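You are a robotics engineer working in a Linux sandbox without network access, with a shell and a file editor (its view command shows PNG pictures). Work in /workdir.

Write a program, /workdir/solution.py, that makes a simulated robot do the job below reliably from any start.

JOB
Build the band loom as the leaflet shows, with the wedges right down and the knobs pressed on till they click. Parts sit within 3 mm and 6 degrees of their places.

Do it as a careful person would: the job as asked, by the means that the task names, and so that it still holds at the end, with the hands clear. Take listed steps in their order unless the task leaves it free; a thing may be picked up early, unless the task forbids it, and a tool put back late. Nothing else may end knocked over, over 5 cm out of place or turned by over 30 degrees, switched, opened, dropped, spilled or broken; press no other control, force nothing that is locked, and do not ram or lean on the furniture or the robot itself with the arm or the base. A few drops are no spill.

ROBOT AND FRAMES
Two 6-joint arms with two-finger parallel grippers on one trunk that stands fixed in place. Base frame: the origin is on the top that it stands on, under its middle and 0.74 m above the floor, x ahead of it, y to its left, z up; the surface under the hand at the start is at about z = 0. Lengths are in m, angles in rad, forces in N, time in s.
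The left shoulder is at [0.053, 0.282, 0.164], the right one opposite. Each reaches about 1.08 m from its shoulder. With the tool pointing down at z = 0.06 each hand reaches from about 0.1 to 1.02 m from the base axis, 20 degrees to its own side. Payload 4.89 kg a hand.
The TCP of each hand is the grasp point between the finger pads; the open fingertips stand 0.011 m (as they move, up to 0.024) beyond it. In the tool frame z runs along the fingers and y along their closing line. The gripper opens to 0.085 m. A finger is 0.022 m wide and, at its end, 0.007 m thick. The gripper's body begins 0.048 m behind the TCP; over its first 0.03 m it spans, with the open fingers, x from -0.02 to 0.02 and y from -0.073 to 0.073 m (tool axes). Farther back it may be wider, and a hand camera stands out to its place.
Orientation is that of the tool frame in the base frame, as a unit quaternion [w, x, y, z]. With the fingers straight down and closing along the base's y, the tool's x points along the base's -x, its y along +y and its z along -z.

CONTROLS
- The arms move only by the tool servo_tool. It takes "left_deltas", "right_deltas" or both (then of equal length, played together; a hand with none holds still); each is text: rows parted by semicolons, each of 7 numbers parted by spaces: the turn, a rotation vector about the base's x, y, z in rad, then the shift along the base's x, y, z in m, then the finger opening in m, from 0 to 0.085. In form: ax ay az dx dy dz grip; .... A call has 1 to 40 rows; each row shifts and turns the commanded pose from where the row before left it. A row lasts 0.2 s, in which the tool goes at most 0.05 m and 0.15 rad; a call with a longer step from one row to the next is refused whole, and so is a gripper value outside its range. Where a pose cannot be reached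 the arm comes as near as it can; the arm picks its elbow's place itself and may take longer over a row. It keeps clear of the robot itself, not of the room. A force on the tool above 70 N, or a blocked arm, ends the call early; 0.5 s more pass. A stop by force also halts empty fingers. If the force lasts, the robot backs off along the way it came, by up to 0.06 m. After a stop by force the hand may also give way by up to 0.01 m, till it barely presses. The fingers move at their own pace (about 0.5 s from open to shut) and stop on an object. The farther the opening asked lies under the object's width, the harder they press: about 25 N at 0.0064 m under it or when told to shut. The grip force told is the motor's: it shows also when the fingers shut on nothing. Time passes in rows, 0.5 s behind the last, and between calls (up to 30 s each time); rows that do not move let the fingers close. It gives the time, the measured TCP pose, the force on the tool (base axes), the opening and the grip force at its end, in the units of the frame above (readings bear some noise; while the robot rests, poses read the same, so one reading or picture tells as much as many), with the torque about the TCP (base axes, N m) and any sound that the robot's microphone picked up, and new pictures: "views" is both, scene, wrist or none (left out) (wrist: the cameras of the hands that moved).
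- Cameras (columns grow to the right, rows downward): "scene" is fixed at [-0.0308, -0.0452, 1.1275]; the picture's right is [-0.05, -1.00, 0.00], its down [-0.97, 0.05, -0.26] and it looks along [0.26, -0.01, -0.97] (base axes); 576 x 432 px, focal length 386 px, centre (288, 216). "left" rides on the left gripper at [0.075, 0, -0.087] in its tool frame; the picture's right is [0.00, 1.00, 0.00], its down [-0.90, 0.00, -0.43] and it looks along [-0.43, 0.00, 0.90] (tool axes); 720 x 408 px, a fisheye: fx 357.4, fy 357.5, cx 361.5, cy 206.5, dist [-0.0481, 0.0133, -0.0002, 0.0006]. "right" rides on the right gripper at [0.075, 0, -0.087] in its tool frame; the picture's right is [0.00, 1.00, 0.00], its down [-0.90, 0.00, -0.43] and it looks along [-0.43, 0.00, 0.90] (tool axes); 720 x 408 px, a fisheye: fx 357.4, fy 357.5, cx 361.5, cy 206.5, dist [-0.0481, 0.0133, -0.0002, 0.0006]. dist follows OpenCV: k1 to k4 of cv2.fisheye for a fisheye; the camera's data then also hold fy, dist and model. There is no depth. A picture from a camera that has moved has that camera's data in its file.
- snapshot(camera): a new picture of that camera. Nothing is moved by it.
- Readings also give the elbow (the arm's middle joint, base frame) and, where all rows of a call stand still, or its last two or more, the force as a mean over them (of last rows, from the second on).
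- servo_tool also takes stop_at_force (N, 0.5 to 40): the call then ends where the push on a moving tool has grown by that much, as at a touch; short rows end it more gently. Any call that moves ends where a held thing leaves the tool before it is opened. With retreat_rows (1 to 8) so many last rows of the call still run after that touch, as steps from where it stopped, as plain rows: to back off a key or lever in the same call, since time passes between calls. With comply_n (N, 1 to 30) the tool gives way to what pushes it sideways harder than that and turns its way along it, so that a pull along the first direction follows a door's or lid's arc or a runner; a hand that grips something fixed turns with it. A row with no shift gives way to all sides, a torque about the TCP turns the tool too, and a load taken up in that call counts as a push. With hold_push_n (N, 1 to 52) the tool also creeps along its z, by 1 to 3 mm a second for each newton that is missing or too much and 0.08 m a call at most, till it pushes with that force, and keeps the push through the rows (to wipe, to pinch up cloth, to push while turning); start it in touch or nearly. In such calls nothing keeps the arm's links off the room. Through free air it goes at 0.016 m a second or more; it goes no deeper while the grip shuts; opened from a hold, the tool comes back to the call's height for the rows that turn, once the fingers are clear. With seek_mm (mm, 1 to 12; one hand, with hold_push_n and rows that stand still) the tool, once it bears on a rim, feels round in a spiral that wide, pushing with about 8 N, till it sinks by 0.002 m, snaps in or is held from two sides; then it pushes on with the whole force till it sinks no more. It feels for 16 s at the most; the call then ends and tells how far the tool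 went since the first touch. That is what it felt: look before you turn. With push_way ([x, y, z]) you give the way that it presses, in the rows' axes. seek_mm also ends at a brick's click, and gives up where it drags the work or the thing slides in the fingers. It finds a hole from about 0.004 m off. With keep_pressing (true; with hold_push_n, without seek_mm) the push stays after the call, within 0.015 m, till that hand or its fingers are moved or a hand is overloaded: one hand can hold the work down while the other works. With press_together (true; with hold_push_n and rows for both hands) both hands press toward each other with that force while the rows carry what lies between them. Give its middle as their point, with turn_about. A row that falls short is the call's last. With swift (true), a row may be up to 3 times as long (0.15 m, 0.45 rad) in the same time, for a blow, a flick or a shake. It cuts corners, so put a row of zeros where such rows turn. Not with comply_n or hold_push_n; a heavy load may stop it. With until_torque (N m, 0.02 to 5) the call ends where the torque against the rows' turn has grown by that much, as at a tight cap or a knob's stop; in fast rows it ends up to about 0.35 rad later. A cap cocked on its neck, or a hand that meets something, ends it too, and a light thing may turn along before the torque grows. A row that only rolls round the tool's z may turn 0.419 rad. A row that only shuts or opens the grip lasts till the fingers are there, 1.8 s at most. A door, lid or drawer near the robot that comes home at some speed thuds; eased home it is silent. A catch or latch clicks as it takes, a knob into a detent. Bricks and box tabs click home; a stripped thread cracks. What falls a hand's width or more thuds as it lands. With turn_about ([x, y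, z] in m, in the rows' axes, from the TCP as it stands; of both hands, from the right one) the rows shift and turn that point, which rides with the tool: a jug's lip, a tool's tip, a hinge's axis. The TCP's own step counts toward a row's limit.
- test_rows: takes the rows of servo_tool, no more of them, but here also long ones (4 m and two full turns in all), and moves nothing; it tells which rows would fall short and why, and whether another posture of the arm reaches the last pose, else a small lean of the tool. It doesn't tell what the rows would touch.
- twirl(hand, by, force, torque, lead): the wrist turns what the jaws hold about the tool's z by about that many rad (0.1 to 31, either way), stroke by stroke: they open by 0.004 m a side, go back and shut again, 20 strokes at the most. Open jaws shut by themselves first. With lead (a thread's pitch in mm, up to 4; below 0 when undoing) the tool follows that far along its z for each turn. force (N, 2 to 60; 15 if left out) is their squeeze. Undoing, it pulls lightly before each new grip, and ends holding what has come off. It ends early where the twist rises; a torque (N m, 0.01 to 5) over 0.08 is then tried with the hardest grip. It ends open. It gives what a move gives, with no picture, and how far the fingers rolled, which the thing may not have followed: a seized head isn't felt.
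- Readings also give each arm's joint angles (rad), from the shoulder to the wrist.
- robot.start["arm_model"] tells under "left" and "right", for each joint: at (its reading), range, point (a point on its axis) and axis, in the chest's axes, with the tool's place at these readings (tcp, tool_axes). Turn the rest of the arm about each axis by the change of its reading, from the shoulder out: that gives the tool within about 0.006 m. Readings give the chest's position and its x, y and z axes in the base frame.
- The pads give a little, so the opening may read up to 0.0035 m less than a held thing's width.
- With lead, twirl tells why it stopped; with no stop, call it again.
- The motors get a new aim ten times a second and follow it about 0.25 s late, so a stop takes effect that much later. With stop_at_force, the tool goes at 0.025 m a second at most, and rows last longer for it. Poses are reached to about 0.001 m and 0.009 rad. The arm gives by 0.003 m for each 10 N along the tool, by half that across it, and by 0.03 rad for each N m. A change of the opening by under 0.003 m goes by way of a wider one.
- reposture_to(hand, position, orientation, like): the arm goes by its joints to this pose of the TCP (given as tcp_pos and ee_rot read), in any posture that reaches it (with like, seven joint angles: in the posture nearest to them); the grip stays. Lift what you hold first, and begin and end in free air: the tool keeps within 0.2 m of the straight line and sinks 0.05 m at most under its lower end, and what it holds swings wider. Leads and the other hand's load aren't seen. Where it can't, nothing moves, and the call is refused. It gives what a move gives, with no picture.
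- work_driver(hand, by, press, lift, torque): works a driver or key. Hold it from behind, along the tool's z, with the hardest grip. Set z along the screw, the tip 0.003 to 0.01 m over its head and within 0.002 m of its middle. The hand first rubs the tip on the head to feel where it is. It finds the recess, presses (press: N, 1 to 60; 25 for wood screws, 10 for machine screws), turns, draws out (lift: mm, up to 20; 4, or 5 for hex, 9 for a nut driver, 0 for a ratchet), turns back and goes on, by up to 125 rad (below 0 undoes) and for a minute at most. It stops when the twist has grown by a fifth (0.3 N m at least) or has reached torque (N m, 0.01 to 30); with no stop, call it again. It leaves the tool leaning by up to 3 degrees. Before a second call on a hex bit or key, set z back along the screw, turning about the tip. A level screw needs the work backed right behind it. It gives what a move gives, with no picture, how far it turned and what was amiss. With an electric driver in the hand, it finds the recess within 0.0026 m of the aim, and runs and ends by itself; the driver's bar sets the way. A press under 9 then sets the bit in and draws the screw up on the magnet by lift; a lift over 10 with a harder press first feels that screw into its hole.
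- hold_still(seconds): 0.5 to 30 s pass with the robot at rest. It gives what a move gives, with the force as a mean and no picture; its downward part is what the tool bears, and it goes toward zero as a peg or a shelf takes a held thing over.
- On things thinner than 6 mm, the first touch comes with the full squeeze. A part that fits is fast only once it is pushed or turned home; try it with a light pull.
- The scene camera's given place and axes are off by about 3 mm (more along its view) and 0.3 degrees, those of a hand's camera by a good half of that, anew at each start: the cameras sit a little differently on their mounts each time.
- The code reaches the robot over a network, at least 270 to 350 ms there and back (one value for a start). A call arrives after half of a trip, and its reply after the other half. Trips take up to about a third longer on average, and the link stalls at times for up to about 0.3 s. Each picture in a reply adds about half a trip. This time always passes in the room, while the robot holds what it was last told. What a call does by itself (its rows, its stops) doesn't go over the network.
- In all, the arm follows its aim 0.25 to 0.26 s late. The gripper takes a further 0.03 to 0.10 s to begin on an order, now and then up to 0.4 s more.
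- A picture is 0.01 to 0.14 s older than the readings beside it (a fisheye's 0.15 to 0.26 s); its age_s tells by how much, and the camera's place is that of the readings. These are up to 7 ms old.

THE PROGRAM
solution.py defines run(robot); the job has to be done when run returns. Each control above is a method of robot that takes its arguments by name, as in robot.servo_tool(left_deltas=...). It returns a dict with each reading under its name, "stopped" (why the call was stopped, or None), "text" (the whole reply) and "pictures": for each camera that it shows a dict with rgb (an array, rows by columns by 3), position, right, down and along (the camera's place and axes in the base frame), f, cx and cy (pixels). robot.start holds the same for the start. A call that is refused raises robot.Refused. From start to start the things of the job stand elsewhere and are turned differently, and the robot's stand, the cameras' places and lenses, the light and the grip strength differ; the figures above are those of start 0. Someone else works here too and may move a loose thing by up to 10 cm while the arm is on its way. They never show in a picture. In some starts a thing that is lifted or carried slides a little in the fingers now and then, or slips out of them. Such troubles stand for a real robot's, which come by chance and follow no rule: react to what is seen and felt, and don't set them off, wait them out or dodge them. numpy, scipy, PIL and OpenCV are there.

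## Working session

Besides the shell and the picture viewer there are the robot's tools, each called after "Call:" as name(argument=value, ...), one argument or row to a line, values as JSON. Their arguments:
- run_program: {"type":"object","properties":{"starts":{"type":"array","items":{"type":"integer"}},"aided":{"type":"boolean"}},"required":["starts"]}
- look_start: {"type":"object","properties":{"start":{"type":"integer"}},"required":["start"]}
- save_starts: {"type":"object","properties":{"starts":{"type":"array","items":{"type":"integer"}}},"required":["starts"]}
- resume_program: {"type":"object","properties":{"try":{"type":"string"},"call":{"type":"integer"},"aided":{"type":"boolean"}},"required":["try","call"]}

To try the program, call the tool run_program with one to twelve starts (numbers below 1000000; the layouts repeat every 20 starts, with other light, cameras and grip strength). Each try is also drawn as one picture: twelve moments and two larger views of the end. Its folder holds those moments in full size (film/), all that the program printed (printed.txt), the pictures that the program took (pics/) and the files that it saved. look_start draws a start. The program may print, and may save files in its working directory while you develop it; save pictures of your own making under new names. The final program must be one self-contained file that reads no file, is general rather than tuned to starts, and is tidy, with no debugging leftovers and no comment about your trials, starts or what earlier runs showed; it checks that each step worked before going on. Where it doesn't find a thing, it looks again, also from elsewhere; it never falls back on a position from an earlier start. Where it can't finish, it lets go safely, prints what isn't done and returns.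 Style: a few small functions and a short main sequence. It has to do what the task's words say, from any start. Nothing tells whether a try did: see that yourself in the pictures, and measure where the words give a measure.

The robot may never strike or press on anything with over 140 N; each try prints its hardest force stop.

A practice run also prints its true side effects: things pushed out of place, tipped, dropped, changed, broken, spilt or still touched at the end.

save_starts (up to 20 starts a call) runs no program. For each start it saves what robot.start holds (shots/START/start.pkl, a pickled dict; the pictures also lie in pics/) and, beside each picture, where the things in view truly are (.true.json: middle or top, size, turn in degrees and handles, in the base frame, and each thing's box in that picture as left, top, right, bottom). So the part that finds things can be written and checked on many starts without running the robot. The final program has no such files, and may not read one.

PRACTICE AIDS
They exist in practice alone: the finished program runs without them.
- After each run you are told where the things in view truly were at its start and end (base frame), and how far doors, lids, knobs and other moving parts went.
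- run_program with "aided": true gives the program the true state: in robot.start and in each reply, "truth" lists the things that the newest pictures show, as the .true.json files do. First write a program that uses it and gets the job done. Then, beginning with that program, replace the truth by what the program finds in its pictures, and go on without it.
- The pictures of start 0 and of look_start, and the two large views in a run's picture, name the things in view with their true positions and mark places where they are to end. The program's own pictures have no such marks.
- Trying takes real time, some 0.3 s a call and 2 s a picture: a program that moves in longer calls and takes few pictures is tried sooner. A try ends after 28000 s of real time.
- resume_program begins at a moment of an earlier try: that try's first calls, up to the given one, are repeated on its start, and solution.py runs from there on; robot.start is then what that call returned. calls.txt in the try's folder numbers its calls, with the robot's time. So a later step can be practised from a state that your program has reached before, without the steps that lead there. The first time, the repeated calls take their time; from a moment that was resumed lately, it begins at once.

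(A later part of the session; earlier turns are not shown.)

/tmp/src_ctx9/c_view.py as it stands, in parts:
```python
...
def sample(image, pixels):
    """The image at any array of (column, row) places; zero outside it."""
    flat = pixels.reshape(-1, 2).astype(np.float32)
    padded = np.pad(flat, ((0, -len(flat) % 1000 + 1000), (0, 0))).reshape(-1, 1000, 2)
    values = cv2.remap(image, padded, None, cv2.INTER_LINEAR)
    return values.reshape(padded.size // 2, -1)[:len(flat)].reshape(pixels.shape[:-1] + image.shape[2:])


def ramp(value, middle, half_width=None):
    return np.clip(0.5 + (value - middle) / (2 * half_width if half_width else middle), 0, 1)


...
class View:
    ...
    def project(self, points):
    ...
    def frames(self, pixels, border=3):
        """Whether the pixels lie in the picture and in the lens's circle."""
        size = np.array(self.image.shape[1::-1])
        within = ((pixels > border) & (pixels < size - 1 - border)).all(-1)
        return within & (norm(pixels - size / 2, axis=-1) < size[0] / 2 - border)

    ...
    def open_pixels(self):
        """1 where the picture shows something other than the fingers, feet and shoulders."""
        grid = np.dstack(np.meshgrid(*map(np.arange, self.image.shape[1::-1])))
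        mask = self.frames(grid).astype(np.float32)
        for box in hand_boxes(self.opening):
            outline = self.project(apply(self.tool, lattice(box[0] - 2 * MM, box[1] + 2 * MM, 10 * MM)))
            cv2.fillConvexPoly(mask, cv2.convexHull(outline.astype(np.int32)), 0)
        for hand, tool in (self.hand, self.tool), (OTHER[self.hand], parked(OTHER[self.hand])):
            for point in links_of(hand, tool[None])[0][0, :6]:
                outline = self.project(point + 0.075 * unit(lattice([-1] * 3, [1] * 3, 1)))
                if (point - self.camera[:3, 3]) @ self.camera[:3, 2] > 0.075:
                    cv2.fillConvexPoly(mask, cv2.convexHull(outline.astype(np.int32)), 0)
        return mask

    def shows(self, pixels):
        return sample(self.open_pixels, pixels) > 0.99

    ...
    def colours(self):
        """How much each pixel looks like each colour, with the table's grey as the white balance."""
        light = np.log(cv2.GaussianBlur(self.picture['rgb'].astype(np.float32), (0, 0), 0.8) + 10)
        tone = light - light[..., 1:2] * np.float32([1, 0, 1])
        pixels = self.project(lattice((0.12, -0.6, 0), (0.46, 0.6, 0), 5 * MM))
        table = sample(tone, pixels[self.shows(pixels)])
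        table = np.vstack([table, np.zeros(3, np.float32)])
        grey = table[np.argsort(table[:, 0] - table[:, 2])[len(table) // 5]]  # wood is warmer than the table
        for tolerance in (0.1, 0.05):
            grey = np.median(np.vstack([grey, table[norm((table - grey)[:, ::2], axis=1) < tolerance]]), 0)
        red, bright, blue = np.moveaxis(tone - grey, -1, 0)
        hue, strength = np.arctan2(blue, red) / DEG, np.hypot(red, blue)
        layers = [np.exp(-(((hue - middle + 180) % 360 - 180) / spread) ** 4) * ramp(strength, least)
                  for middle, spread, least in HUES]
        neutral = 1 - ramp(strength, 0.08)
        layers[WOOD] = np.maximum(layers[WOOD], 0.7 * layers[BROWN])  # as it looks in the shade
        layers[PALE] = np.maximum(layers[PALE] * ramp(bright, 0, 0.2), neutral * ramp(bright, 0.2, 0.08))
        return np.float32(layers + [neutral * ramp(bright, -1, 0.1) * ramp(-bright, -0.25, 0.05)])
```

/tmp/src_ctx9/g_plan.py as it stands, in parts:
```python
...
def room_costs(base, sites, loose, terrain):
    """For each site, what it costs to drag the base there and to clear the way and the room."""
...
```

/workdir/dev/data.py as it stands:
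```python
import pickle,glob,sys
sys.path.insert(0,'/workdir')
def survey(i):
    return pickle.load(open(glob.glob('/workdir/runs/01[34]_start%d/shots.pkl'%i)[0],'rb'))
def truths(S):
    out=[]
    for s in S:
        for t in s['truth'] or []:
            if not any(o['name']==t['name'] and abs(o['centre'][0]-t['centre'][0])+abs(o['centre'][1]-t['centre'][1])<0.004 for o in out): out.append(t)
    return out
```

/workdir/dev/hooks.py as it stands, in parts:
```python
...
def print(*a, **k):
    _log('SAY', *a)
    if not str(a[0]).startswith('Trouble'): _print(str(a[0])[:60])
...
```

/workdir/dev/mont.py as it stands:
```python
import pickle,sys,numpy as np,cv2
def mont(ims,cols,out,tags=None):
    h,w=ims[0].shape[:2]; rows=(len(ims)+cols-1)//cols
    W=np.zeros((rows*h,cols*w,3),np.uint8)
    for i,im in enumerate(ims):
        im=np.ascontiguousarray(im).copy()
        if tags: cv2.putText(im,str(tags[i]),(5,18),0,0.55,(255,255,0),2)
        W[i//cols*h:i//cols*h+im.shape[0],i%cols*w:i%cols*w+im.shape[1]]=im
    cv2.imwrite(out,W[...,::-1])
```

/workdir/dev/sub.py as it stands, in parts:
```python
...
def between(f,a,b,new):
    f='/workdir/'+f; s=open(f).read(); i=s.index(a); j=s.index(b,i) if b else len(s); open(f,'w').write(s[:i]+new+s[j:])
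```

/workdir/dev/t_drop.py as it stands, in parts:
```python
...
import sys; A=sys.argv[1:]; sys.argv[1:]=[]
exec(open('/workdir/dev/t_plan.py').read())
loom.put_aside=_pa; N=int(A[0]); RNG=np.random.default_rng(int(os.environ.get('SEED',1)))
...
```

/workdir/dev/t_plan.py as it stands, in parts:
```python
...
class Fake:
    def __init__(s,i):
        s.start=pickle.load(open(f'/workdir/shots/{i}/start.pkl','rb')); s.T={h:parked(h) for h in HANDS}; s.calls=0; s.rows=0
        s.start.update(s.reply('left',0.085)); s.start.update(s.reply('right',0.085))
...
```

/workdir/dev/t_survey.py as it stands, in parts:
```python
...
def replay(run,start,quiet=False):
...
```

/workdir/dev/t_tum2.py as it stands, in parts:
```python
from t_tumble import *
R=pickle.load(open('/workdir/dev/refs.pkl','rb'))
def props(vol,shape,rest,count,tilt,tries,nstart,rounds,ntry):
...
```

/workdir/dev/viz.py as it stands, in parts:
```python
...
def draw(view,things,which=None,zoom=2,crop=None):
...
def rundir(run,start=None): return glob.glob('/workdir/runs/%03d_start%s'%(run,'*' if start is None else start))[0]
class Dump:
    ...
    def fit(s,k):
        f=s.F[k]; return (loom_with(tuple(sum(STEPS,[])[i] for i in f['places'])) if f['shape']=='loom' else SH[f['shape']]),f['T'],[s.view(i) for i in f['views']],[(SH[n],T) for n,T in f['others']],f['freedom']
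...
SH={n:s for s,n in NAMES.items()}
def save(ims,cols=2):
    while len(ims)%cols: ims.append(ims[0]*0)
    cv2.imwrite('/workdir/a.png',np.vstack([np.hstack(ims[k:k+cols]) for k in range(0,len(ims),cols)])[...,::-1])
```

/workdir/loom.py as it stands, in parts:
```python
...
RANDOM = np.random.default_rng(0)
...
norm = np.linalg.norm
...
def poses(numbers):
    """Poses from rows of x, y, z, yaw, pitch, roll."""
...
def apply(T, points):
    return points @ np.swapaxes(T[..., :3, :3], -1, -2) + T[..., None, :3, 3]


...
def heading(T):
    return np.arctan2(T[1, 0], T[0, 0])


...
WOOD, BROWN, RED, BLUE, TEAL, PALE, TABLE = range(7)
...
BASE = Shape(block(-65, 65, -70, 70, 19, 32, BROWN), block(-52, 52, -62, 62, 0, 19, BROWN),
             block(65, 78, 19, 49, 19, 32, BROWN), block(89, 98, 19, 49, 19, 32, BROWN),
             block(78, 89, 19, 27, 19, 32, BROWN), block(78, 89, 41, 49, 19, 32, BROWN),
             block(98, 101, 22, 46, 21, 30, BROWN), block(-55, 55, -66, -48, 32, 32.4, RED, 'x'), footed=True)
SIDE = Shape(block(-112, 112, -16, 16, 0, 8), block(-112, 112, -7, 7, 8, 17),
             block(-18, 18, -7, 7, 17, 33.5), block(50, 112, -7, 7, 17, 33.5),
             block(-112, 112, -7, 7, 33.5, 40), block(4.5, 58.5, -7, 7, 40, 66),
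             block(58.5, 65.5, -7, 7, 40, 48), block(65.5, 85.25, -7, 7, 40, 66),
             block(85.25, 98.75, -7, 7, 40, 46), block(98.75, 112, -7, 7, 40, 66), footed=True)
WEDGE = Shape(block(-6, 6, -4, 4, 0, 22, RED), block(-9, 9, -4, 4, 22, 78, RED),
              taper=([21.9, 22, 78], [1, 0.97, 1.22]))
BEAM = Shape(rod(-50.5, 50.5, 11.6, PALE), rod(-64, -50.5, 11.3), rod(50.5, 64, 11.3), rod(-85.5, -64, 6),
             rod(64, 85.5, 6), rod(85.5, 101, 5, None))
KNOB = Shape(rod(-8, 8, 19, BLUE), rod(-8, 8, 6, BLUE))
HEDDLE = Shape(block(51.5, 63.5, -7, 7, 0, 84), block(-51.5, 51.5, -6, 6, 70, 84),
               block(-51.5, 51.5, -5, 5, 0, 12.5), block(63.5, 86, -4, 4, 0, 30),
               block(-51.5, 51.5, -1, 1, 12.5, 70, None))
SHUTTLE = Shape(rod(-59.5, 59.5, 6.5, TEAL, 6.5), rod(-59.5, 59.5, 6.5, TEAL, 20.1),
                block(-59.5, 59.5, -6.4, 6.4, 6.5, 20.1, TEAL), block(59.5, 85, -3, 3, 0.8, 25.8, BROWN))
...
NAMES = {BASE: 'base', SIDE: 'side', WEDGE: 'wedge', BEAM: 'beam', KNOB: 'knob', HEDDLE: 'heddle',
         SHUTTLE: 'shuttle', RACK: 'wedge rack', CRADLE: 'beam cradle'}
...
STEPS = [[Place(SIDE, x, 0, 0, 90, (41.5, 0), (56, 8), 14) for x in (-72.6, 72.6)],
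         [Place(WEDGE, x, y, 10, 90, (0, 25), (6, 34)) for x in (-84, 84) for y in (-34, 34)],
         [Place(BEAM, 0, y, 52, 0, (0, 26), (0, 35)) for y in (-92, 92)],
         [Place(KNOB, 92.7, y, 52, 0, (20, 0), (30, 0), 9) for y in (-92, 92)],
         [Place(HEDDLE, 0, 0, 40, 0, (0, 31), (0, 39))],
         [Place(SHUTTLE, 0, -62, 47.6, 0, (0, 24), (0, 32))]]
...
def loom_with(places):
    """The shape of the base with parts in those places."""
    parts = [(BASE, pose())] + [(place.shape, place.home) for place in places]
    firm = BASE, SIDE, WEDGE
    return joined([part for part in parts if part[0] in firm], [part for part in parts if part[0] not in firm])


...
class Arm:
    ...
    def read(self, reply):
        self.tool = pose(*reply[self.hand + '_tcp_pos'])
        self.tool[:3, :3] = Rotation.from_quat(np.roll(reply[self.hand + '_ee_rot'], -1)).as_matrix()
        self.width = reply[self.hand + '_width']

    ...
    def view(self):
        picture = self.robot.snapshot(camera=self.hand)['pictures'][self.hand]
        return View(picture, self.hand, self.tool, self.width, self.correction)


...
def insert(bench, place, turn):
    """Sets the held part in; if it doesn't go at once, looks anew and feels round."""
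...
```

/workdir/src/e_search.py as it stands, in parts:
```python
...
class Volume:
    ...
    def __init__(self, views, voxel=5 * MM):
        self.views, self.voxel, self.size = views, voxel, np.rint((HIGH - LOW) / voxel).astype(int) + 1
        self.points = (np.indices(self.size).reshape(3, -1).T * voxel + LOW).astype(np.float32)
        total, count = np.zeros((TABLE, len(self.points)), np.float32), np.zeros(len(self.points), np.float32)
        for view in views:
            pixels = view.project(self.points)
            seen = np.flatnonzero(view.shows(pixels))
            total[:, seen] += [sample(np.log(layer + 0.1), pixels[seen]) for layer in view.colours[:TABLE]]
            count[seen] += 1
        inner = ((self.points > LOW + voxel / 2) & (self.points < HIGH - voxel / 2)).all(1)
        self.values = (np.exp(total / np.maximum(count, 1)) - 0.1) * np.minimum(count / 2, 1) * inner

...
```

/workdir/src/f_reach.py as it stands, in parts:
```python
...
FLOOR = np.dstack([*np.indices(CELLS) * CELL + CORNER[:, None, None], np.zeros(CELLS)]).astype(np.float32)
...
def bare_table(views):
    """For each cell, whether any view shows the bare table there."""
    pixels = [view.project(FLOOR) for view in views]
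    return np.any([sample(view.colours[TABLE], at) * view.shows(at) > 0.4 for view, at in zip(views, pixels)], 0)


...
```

```bash
cd /workdir; python3 - <<'EOF'
import sys; sys.path.insert(0,'/workdir/dev'); from sub import *
f='src/c_view.py'
sub(f,'''        """1 where the picture shows something other than the fingers, feet and shoulders."""
        grid = np.dstack(np.meshgrid(*map(np.arange, self.image.shape[1::-1])))
        mask = self.frames(grid).astype(np.float32)
''','''        """255 where the picture shows something other than the fingers, feet and shoulders."""
        grid = np.dstack(np.meshgrid(*map(np.arange, self.image.shape[1::-1])))
        mask = np.uint8(255 * self.frames(grid))
''')
sub(f,"return sample(self.open_pixels, pixels) > 0.99","return sample(self.open_pixels, pixels) > 252")
sub(f,'"""How much each pixel looks like each colour, with','"""How much (0 to 255) each pixel looks like each colour, with')
sub(f,"        return np.float32(layers + [neutral * ramp(bright, -1, 0.1) * ramp(-bright, -0.25, 0.05)])",
"        layers.append(neutral * ramp(bright, -1, 0.1) * ramp(-bright, -0.25, 0.05))\n        return [np.uint8(255 * layer) for layer in layers]")
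f='src/e_search.py'
sub(f,"            total[:, seen] += [sample(np.log(layer + 0.1), pixels[seen]) for layer in view.colours[:TABLE]]\n",
"""            for sums, layer in zip(total, view.colours):
                sums[seen] += sample(np.log(np.float32(layer) / 255 + 0.1), pixels[seen])
""")
f='src/f_reach.py'
sub(f,'''    pixels = [view.project(FLOOR) for view in views]
    return np.any([sample(view.colours[TABLE], at) * view.shows(at) > 0.4 for view, at in zip(views, pixels)], 0)
''','''    return np.any([sample(view.colours[TABLE] & view.open_pixels, view.project(FLOOR)) > 100 for view in views], 0)
''')
EOF
bash dev/build.sh; cat > dev/t_mem.py <<'EOF'
import sys,resource,tracemalloc; sys.path[:0]=['/workdir/dev']
import loom_mem
EOF
rm dev/t_mem.py; cat > dev/memw.py <<'EOF'
import tracemalloc,resource,loom
PK={}
def watch(obj,name):
    f=getattr(obj,name)
    def g(*a,**k):
        base=tracemalloc.get_traced_memory()[0]; tracemalloc.reset_peak(); r=f(*a,**k); p=tracemalloc.get_traced_memory()[1]
        PK[name]=max(PK.get(name,(0,0)),((p-base)>>20,base>>20)); return r
    setattr(obj,name,g)
def start():
    tracemalloc.start()
    for n in 'light_steps bare_table fit room_costs work_costs free_spot route plan_move best_slide'.split(): watch(loom,n)
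    for n in '__init__ proposals erase'.split(): watch(loom.Volume,n)
def report(): print(PK,'rss',resource.getrusage(0).ru_maxrss//1024)
EOF
(OMP_NUM_THREADS=1 python3 - <<'EOF' > o1.txt 2>&1 &
import sys; sys.path[:0]=['/workdir','/workdir/dev']
import memw; memw.start()
from t_survey import *
replay(29,135); memw.report()
EOF
); cat > dev/tmp_m.py <<'EOF'
import sys; sys.path[:0]=['/workdir','/workdir/dev']
import memw; memw.start(); sys.argv=['x','13']
exec(open('/workdir/dev/t_plan.py').read()); memw.report()
EOF
OMP_NUM_THREADS=1 python3 dev/tmp_m.py | tail -1; cat o1.txt
```

```text
{'room_costs': (205, 19), 'work_costs': (44, 18), 'plan_move': (0, 20), 'route': (93, 18), 'free_spot': (61, 35)} rss 369
29:135 base q0.50 q0.50 kno 0.53 kno 0.48 shu 0.53 sid 0.61 sid 0.47 bea 0.52 bea 0.50 bea 0.64 91s
{'light_steps': (44, 78), '__init__': (98, 103), 'proposals': (39, 167), 'fit': (6, 166), 'erase': (4, 167), 'bare_table': (29, 149)} rss 397
```

```bash
cd /workdir; python3 - <<'EOF'
import sys; sys.path.insert(0,'/workdir/dev'); from sub import *
between('src/g_plan.py',"    numbers = [*base[:3, 3], heading(base), 0, 0] + RANDOM","    numbers = numbers[np.union1d",'''    numbers = np.tile([*base[:3, 3], heading(base), 0, 0], (4000, 1))
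    numbers[1:] += RANDOM.normal(size=(3999, 6)) * spread
    costs = np.concatenate([room_costs(base, poses(some), loose, terrain) for some in np.split(numbers, 8)])
''')
EOF
awk -F'[][]' '$2>=248 && $2<=302' runs/029_start123/log.txt | cut -c1-130 | grep -v "stopped in row"
```

```text
[248]     wiggle 2.2 -> z 55.3 f 1.0 -2.4 4.7
[249]     push 11 left 10.7 f 0.4 0.1 1.9
[250]     wiggle -2.2 -> z 55.3 f 0.0 1.7 2.4
[251]     push 11 left 10.7 f -0.2 0.7 1.0
[252]     bring 5.6 0.4 -2.4 0.2 -0.4 0.1
[253]     fit#77 hand shuttle v63 q0.48 n64 d 1.1 0.7 0.3 / 0.3 -0.3 -0.7 err 0 0 8
[253]     fit#78 loom_f loom v63 q0.54 n332 d -0.1 -1.1 -0.0 / 0.0 0.0 -0.1 err 1 1 0
[253]     fit#79 notch side v63 q0.15 n12 d -0.1 0.0 0.0 / 0.0 0.0 0.0 err 1 1 -0
[253]     fit#80 notch side v63 q0.63 n171 d -0.2 -0.1 0.0 / 0.0 0.0 -0.0 err 1 -0 -0
[254]     bring 2.0 2.6 1.6 0.6 0.3 -0.1
[255]     push 27 left 11.0 f 0.5 0.9 0.6
[256]     wiggle 0.0 -> z 55.5 f -0.1 -0.5 4.7
[257]     push 11 left 10.9 f 0.3 -0.4 1.4
[258]     wiggle 2.2 -> z 55.5 f 0.0 -1.5 4.2
[259]     push 11 left 10.9 f 0.4 -0.4 2.5
[260]     wiggle -2.2 -> z 55.3 f 0.1 0.9 2.9
[261]     push 11 left 10.7 f 0.5 0.1 0.9
[262]     bring -4.9 0.7 -4.0 -0.1 -0.1 0.4
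[263]     fit#81 loom_f loom v64 q0.53 n337 d -0.3 -0.1 -0.0 / 0.0 0.0 0.3 err 1 -1 0
[263]     fit#82 notch side v64 q0.11 n11 d -0.1 0.0 0.0 / 0.0 0.0 0.0 err 1 -1 -0
[263]     fit#83 notch side v64 q0.63 n179 d 0.2 -0.0 0.0 / 0.0 0.0 -0.1 err 1 0 -0
[264]     bring -0.0 -0.0 -4.4 0.2 0.4 -0.2
[265]     push 27 left 10.3 f -0.6 0.3 0.8
[266]     wiggle 0.0 -> z 54.7 f 0.5 -0.9 4.2
[267]     push 10 left 10.1 f -1.6 0.0 0.3
[268]     wiggle 2.2 -> z 54.6 f 0.1 -1.7 3.1
[269]     push 10 left 10.0 f -0.4 0.9 0.0
[270]     wiggle -2.2 -> z 54.5 f 0.6 0.5 3.9
[271]     push 10 left 9.9 f -0.9 -0.1 1.5
[272]     bring 1.7 -4.1 -4.4 0.3 0.5 0.2
[272] SAY Trouble: the shuttle does not go in.
[273]   set down at 362 -325 10
[275]     push 32 left 10.5 f 0.1 -0.3 1.3
[276]     wiggle 0.0 -> z 16.5 f 0.3 -1.3 4.3
[277]     push 10 left 10.0 f -0.1 -0.4 0.4
[278]     wiggle 2.2 -> z 16.4 f -0.3 -1.2 4.1
[279]     push 10 left 9.8 f 0.0 -0.4 1.3
[280]     wiggle -2.2 -> z 16.3 f 1.1 -0.2 3.3
[281]     push 10 left 9.8 f -0.3 -0.3 0.6
[281] SAY Trouble: the shuttle met something on its way down.
[281]   set down at 458 -142 0
[283]     push 31 left 9.6 f -0.1 0.5 0.1
[284]     grip 22 -> 21.7
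[293]     fit#84 locate beam cradle v66,68,67,65 q0.61 n994 d -0.1 2.2 -0.0 / 0.0 0.0 -0.3 err 2 -3 -1
[293]   search shuttle q0.57 n592 at 459 -144 0 err 1 -1 -1
[293] PICK shuttle right at 459 -144 0 lean 0 cost 4.6 t=1082 cpu=180
[295]     fit#85 take shuttle v69 q0.70 n149 d 0.7 -0.1 0.0 / 0.0 0.0 -0.0 err 1 0 -1
[297]     push 40 left 0.7 f 0.2 0.1 0.2
[298]     grip 0 -> 11.1
[299]   insert 0 -62 48
[300]     fit#86 loom_f loom v70 q0.53 n403 d -0.2 0.2 0.0 / 0.0 0.0 0.2 err 1 -0 0
[300]     fit#87 notch side v70 q0.51 n191 d 0.1 0.0 0.0 / 0.0 0.0 0.0 err 2 0 -0
[300]     fit#88 notch side v70 q0.25 n47 d 0.0 -0.1 -0.0 / 0.0 0.0 -0.0 err 1 -1 -0
[301]     bring 5.4 3.2 -0.1 0.1 0.3 0.3
[302]     push 27 left 20.3 f 0.2 -1.2 1.4
```

```bash
cd /workdir; awk -F'[][]' '$2>=66 && $2<=106' runs/029_start137/log.txt | cut -c1-130 | grep -v "stopped in row"; echo; awk -F'[][]' '$2>=98 && $2<=150' runs/029_start128/log.txt | cut -c1-130 | grep -v "stopped in row"
```

```text
[66]     grip 0 -> 14.0
[67]   insert 73 0 0
[68]     fit#10 loom_f loom v21 q0.64 n476 d -0.9 -0.0 0.0 / 0.0 0.0 0.1 err 0 -0 0
[69]     bring 2.0 -4.0 -1.6 -0.2 1.3 -1.5
[70]     push 14 left 15.0 f 0.0 0.4 1.8
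[71]     push 14 left -1.0 f -1.0 -0.4 -1.7
[72]     fit#11 catche loom v22 q0.68 n425 d -7.8 -0.4 0.0 / 0.0 0.0 0.2 err -0 -1 0
[72]     catches False
[73]     bring -0.0 0.0 -1.6 0.1 -0.4 -1.0
[74]     fit#12 hand side v23 q0.37 n117 d 3.7 -0.3 -5.1 / -0.3 -2.8 0.2 err 9 -1 4
[74]     fit#13 loom_f loom v23 q0.65 n476 d 0.1 0.2 0.0 / 0.0 0.0 0.0 err -0 -1 0
[75]     bring 1.0 6.7 -1.1 0.3 0.3 -1.6
[76]     push 14 left 9.7 f -0.4 0.0 1.0
[77]     push 14 left 0.2 f -0.1 -0.2 -0.8
[78]     fit#14 catche loom v24 q0.41 n405 d 1.3 0.0 0.0 / 0.0 0.0 -0.3 err -0 -10 0
[78]     catches True
[79]     push 28 left -0.6 f 0.2 0.1 -1.9
[80]     grip 36 -> 36.6
[82]     fit#15 mount loom v25 q0.24 n460 d -0.1 0.1 0.0 / 0.0 0.0 0.2 err -0 -40 0
[82] SAY Trouble: the side does not sit in its place.
[90]     fit#16 locate loom v27,28,26,29 q0.16 n1572 d -2.2 -0.4 -0.0 / 0.0 0.0 -0.5 err -1 -38 0
[90]     fit#17 locate side v27,28,29,26 q0.64 n1019 d 0.5 -0.2 0.0 / 0.0 0.0 0.0 err 0 -1 0
[90]   search loom q0.58 n1820 at 291 147 -0 err -0 -1 0
[90]   search side q0.65 n1618 at 283 39 0 err 0 -0 -0
[90] site 0 0 0
[90] ASIDE side
[90] PICK side left at 173 181 0 lean 0 cost 2.7 t=303 cpu=175
[92]     fit#18 take side v30 q0.68 n239 d 0.2 0.1 -0.0 / 0.0 0.0 0.1 err 0 -1 -0
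[94]     push 40 left 0.6 f 0.1 0.5 -0.2
[95]     grip 0 -> 14.1
[95]   set down at 271 -68 0
[97]     push 31 left 3.2 f 0.0 0.6 -0.5
[98]     grip 36 -> 36.2
[99] PICK side left at 271 -68 0 lean 0 cost 1.6 t=373 cpu=177
[101]     fit#19 take side v31 q0.72 n243 d -0.7 -2.1 -0.0 / 0.0 0.0 0.1 err 0 -1 0
[103]     push 40 left 1.3 f -0.4 -0.1 -0.2
[104]     grip 0 -> 13.9
[105] SAY Trouble: the side slipped out of the hand.
[106]     grip 36 -> 35.6

[99]     fit#23 take wedge v31 q0.75 n57 d 0.4 -0.4 -0.0 / 0.1 0.2 0.3 err 0 2 -0
[101]     push 40 left 0.5 f 0.1 0.1 0.4
[102]     grip 0 -> 7.9
[103]   insert -84 34 10
[104]     fit#24 loom_f loom v32 q0.38 n758 d -2.7 0.2 0.0 / 0.0 0.0 -0.0 err -1 4 0
[105]     bring -1.0 3.9 -4.2 -0.2 -0.1 -0.4
[106]     push 28 left 25.0 f 0.2 -0.8 1.7
[107]     wiggle 0.0 -> z 31.4 f -0.2 0.0 4.5
[108]     push 24 left 4.4 f -0.5 0.1 16.1
[109]     grip 28 -> 28.2
[111]     fit#25 mount loom v33 q0.47 n847 d 3.2 0.1 0.0 / 0.0 0.0 -0.1 err 0 2 0
[111]     fit#26 sits wedge v33 q0.27 n48 d -0.2 3.2 -0.0 / -0.5 -0.0 0.0 err -1 1 -22
[111] SAY Trouble: the wedge does not sit in its place.
[119]     fit#27 locate loom v36,37,35,34 q0.44 n3491 d 0.6 -0.1 0.0 / 0.0 0.0 0.1 err 0 1 0
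[119]     fit#28 locate wedge rack v35,37,34,36 q0.81 n466 d 0.4 0.6 0.0 / 0.0 0.0 -0.3 err 1 2 0
[119]   search wedge q0.24 n136 at 299 -123 10 err 0 -1 -22
[128]     fit#29 locate loom v40,41,39,38 q0.42 n3062 d -3.8 -0.1 0.0 / 0.0 0.0 -0.1 err -2 4 0
[128]     fit#30 locate wedge rack v39,38,41,40 q0.81 n456 d -0.1 -0.1 0.0 / 0.0 0.0 -0.1 err 1 2 0
[128]   search wedge q0.40 n94 at 231 7 6 err -1 15 -0
[128] ASIDE wedge
[128] PICK wedge right at 231 7 6 lean 43 cost 11.4 t=453 cpu=173
[130]     fit#31 take wedge v42 q0.36 n67 d 1.0 0.2 -0.0 / 0.6 0.1 1.1 err -2 16 -0
[132]     push 40 left 4.9 f -0.6 0.3 -0.1
[132] SAY Trouble: the fingers met something on their way to the wedge.
[133]     grip 28 -> 28.2
[142]     fit#32 locate wedge v45,46,44,43 q0.72 n136 d 0.1 -0.3 -0.0 / -0.9 0.1 4.9 err -0 1 -0
[142]     fit#33 locate wedge v45,46,43,44 q0.63 n195 d 1.1 0.6 -0.0 / -0.1 -0.2 -0.3 err 1 2 -0
[142]     fit#34 locate wedge rack v46,43,45,44 q0.72 n628 d 0.1 -0.1 -0.0 / 0.0 0.0 0.1 err 1 2 -0
[142]     fit#35 locate heddle v46,43,44,45 q0.49 n1070 d 0.5 0.8 0.0 / 0.0 0.0 -0.3 err 0 2 0
[142]   search wedge q0.58 n147 at 298 -119 31 err 0 0 -1
[142]   seat wedge False 0.3 -1.3 20.9 / 7.1
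[142] PICK wedge right at 298 -119 31 lean 4 cost 2.1 t=531 cpu=196
[144]     fit#36 take wedge v47 q0.61 n79 d 0.3 0.8 -0.0 / -0.6 0.9 5.5 err 0 1 -1
[146]     push 40 left -0.8 f -0.2 0.0 0.2
[147]     grip 0 -> 8.0
[149]   insert -84 34 10
[150]     fit#37 loom_f loom v48 q0.54 n755 d 3.3 0.2 0.0 / 0.0 0.0 0.0 err 0 2 0
```

```bash
cd /workdir; rm -f a.png; python3 - <<'EOF'
import sys; sys.path[:0]=['/workdir/dev']
from viz import *
from PIL import Image
D=Dump(rundir(29,128)); ims=[]
for k in (24,37):
    sh,T,V,O,fr=D.fit(k); r=D.F[k]['result'][0]
    ims.append(draw(V[0],[(sh,r)]+O,[0],2,(760,560)))
Image.fromarray(np.hstack(ims)).save('a.png')
EOF
grep "loom v\|side v" runs/029_start128/log.txt | sed -n 2,16p | cut -c1-120
```

```text
[53]     fit#8 take loom v19 q0.56 n255 d -0.6 0.1 0.0 / 0.0 0.0 0.0 err 0 2 0
[60]     fit#9 drag loom v20 q0.52 n254 d 1.4 0.9 -0.0 / 0.0 0.0 -0.2 err 1 1 0
[62]     fit#10 take side v21 q0.69 n235 d 0.2 0.3 0.0 / 0.0 0.0 -0.1 err 0 1 0
[67]     fit#11 loom_f loom v22 q0.70 n429 d -0.6 -0.4 0.0 / 0.0 0.0 0.0 err 0 1 0
[71]     fit#12 catche loom v23 q0.68 n369 d 0.1 -0.1 0.0 / 0.0 0.0 -0.1 err 0 1 0
[75]     fit#13 mount loom v24 q0.55 n434 d -2.4 0.1 -0.0 / 0.0 0.0 -0.1 err 0 1 0
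[75]     fit#14 sits side v24 q0.72 n181 d 0.6 0.1 0.1 / 0.1 -0.2 -0.1 err -0 1 0
[77]     fit#15 take side v25 q0.64 n231 d -0.3 -0.5 0.0 / 0.0 0.0 0.1 err 0 1 -0
[82]     fit#16 loom_f loom v26 q0.64 n441 d 0.3 -0.0 0.0 / 0.0 0.0 0.1 err 0 1 0
[86]     fit#17 catche loom v27 q0.67 n429 d -0.0 -0.1 0.0 / 0.0 0.0 0.2 err 0 1 0
[89]     fit#18 hand side v28 q0.53 n125 d 0.1 0.2 0.2 / -0.3 0.0 -0.1 err 1 1 0
[89]     fit#19 loom_f loom v28 q0.66 n423 d 0.2 -0.2 0.0 / 0.0 0.0 0.0 err 0 1 0
[93]     fit#20 catche loom v29 q0.66 n423 d -0.1 -0.0 0.0 / 0.0 0.0 0.1 err -0 1 0
[97]     fit#21 mount loom v30 q0.65 n523 d -0.2 -0.3 -0.0 / 0.0 0.0 0.1 err -0 2 0
[97]     fit#22 sits side v30 q0.69 n173 d -0.1 2.7 -0.1 / -0.3 -0.2 -0.2 err 0 1 -0
```

View /workdir/a.png

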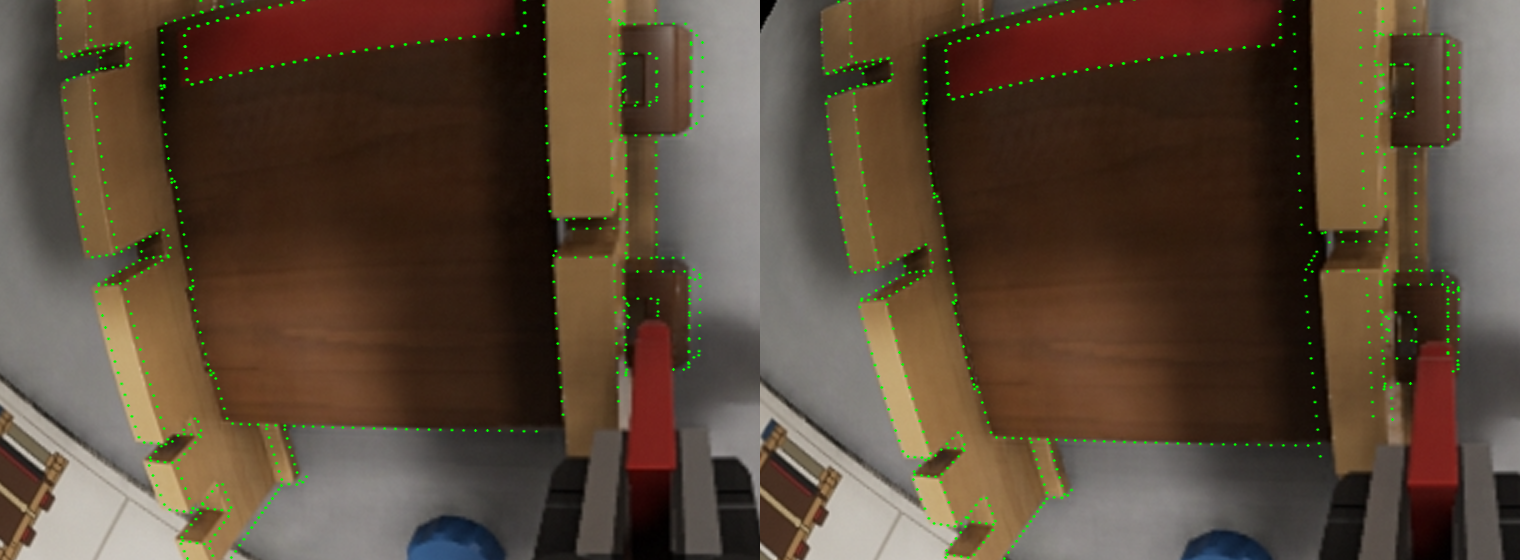

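```bash
cd /workdir; awk -F'[][]' '$2>=80 && $2<=97' runs/029_start128/log.txt | cut -c1-130; echo; for d in runs/02[6789]_start*; do awk '/PICK/{p=$3} p=="side" && /catches True/{c=1; next} c && /push/{printf "%s/",$5; c=0} /sits side/ && p=="side"{printf "%s ",$10}' $d/log.txt; done
```

```text
[80]     grip 0 -> 13.8
[81]   insert -73 0 0
[82]     fit#16 loom_f loom v26 q0.64 n441 d 0.3 -0.0 0.0 / 0.0 0.0 0.1 err 0 1 0
[83]     bring -4.5 0.9 -2.0 0.7 0.3 -0.6
[84]       ! stopped in row 6 (right hand): the force on the tool changed []
[84]     push 14 left 5.8 f 0.2 0.1 0.6
[85]     push 14 left -0.3 f -0.1 -0.9 1.6
[86]     fit#17 catche loom v27 q0.67 n429 d -0.0 -0.1 0.0 / 0.0 0.0 0.2 err 0 1 0
[86]     catches True
[87]       ! stopped in row 3 (right hand): the force on the tool changed []
[87]     push 30 left 27.9 f 0.4 0.0 -0.8
[88]     bring -0.5 1.9 -2.0 0.6 0.1 0.1
[89]     fit#18 hand side v28 q0.53 n125 d 0.1 0.2 0.2 / -0.3 0.0 -0.1 err 1 1 0
[89]     fit#19 loom_f loom v28 q0.66 n423 d 0.2 -0.2 0.0 / 0.0 0.0 0.0 err 0 1 0
[90]     bring 2.4 -2.3 2.9 0.7 0.9 0.2
[91]       ! stopped in row 6 (right hand): the force on the tool changed []
[91]     push 14 left 6.1 f 1.1 0.1 -0.5
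[92]     push 14 left 0.5 f 0.3 -0.9 -1.7
[93]     fit#20 catche loom v29 q0.66 n423 d -0.1 -0.0 0.0 / 0.0 0.0 0.1 err -0 1 0
[93]     catches True
[94]       ! stopped in row 15 (right hand): the force on the tool change []
[94]     push 31 left 5.7 f 1.3 -1.2 0.3
[95]     grip 36 -> 35.8
[97]     fit#21 mount loom v30 q0.65 n523 d -0.2 -0.3 -0.0 / 0.0 0.0 0.1 err -0 2 0
[97]     fit#22 sits side v30 q0.69 n173 d -0.1 2.7 -0.1 / -0.3 -0.2 -0.2 err 0 1 -0
[97]   seat side True -0.1 2.7 -0.1 / 0.4
[97] PICK wedge right at 284 -5 6 lean 0 cost 1.7 t=302 cpu=123

0.7/-0.2 1.1/0.7 20.6/-0.1/0.1 -0.1/-0.8 -0.7/-0.3 -0.0/-0.6 1.6/0.4 25.7/0.5/-0.4 -0.2/-0.1 -0.3/-0.7 1.1/-4.3 0.7/0.3 -0.0/-0.9 26.2/1.2/-0.8 -0.2/0.4 -0.1/0.4 -0.2/-0.3 -0.2/0.7 0.3/0.9 -0.1/0.1 0.6/-0.4 0.8/-1.0 39.8/-1.0/-0.9 7.0/6.2 -1.1/-0.2 0.5/0.7 -0.5/0.0 1.6/1.2 -1.1/0.1 1.5/-0.6 9.5/-1.3/0.5 0.6/-0.6 2.7/0.9 -0.7/0.6 0.2/0.3 36.3/28.5/0.6/-0.5 -0.5/-0.1 -0.7/0.7 -0.5/0.1 1.2/-1.0 1.1/0.1 27.9/5.7/2.7 0.5/0.5 -0.6/-0.9 10.1/1.4/-0.2 2.1/-0.5 0.7/0.1 18.1/-0.2/-0.8 -0.6/23.6/1.3/-0.3 0.3/1.0 0.3/0.2 0.2/-1.1 -1.4/0.5 5.6/2.7 
```

```bash
cd /workdir; cat > dev/t_inhand.py <<'EOF'
from viz import *
TN={BASE:'loom base',SIDE:'loom side',WEDGE:'loom wedge',BEAM:'loom beam',KNOB:'beam knob',HEDDLE:'heddle',SHUTTLE:'stick shuttle'}
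def items(runs):
    for d in sorted(sum([glob.glob('/workdir/runs/%03d_*'%r) for r in runs],[])):
        if not os.path.exists(d+'/dump.pkl'): continue
        D=Dump(d); prev=None
        for k,f in enumerate(D.F):
            if f['who']=='take': prev=f['shape']; first=True
            if f['who']!='loom_f' and f['who']!='loom_frame' or not first: continue
            first=False; v=D.V[f['views'][0]]
            if not v['truth']: continue
            sh=SH[prev]; O=[(SH[n],T) for n,T in f['others']]
            j=min((j for j,(s,T) in enumerate(O) if s is sh),key=lambda j:norm(apply(O[j][1],sh.middle[None])[0]-v['tool'][:3,3])); T=O.pop(j)[1]
            if D.F[k-1]['who']=='hand': T=D.F[k-1]['T']
            c=apply(T,sh.middle[None])[0]; L=[np.array(t['centre']) for t in v['truth'] if t['name']==TN[sh]]
            if not L: continue
            tr=min(L,key=lambda p:norm(p-c)); lo=loom_with(tuple(sum(STEPS,[])[i] for i in f['places']))
            bt=[np.array(t['centre']) for t in v['truth'] if t['name']=='loom base']
            yield os.path.basename(d),v['call'],sh,T,D,f['views'][0],O+[(lo,f['result'][0])],tr
if __name__=='__main__':
    from collections import defaultdict
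    A=defaultdict(list)
    for d,call,sh,T,D,k,O,tr in items([25,26,27,28,29]):
        tool=D.V[k]['tool']; e=(tr-apply(T,sh.middle[None])[0])@tool[:3,:3]*1000
        A[NAMES[sh]].append(e)
        if abs(e[0])>3.5 or abs(e[2])>2.2: print(d,call,NAMES[sh],e.round(1))
    for n,e in A.items(): print(n,len(e),np.median(e,0).round(1),(1.48*np.median(abs(e-np.median(e,0)),0)).round(1))
EOF
python3 dev/t_inhand.py
```

```text
Traceback (most recent call last):
  File "/workdir/dev/t_inhand.py", line 23, in <module>
    for d,call,sh,T,D,k,O,tr in items([25,26,27,28,29]):
                                ~~~~~^^^^^^^^^^^^^^^^^^
  File "/workdir/dev/t_inhand.py", line 9, in items
    if f['who']!='loom_f' and f['who']!='loom_frame' or not first: continue
                                                            ^^^^^
UnboundLocalError: cannot access local variable 'first' where it is not associated with a value
```

```bash
cd /workdir; ls; wc -l src/*.py
```

```text
__pycache__
a.png
b.png
b0.png
b1.png
b2.png
dev
layouts.py
log.txt
loom.py
m0.png
m1.png
o1.txt
o2.txt
pics
runs
shots
solution.py
src
start0
  116 src/a_geometry.py
  147 src/b_shapes.py
   97 src/c_view.py
  103 src/d_fit.py
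  146 src/e_search.py
  194 src/f_reach.py
  197 src/g_plan.py
   98 src/h_arm.py
  229 src/i_bench.py
  425 src/j_job.py
 1752 total
```

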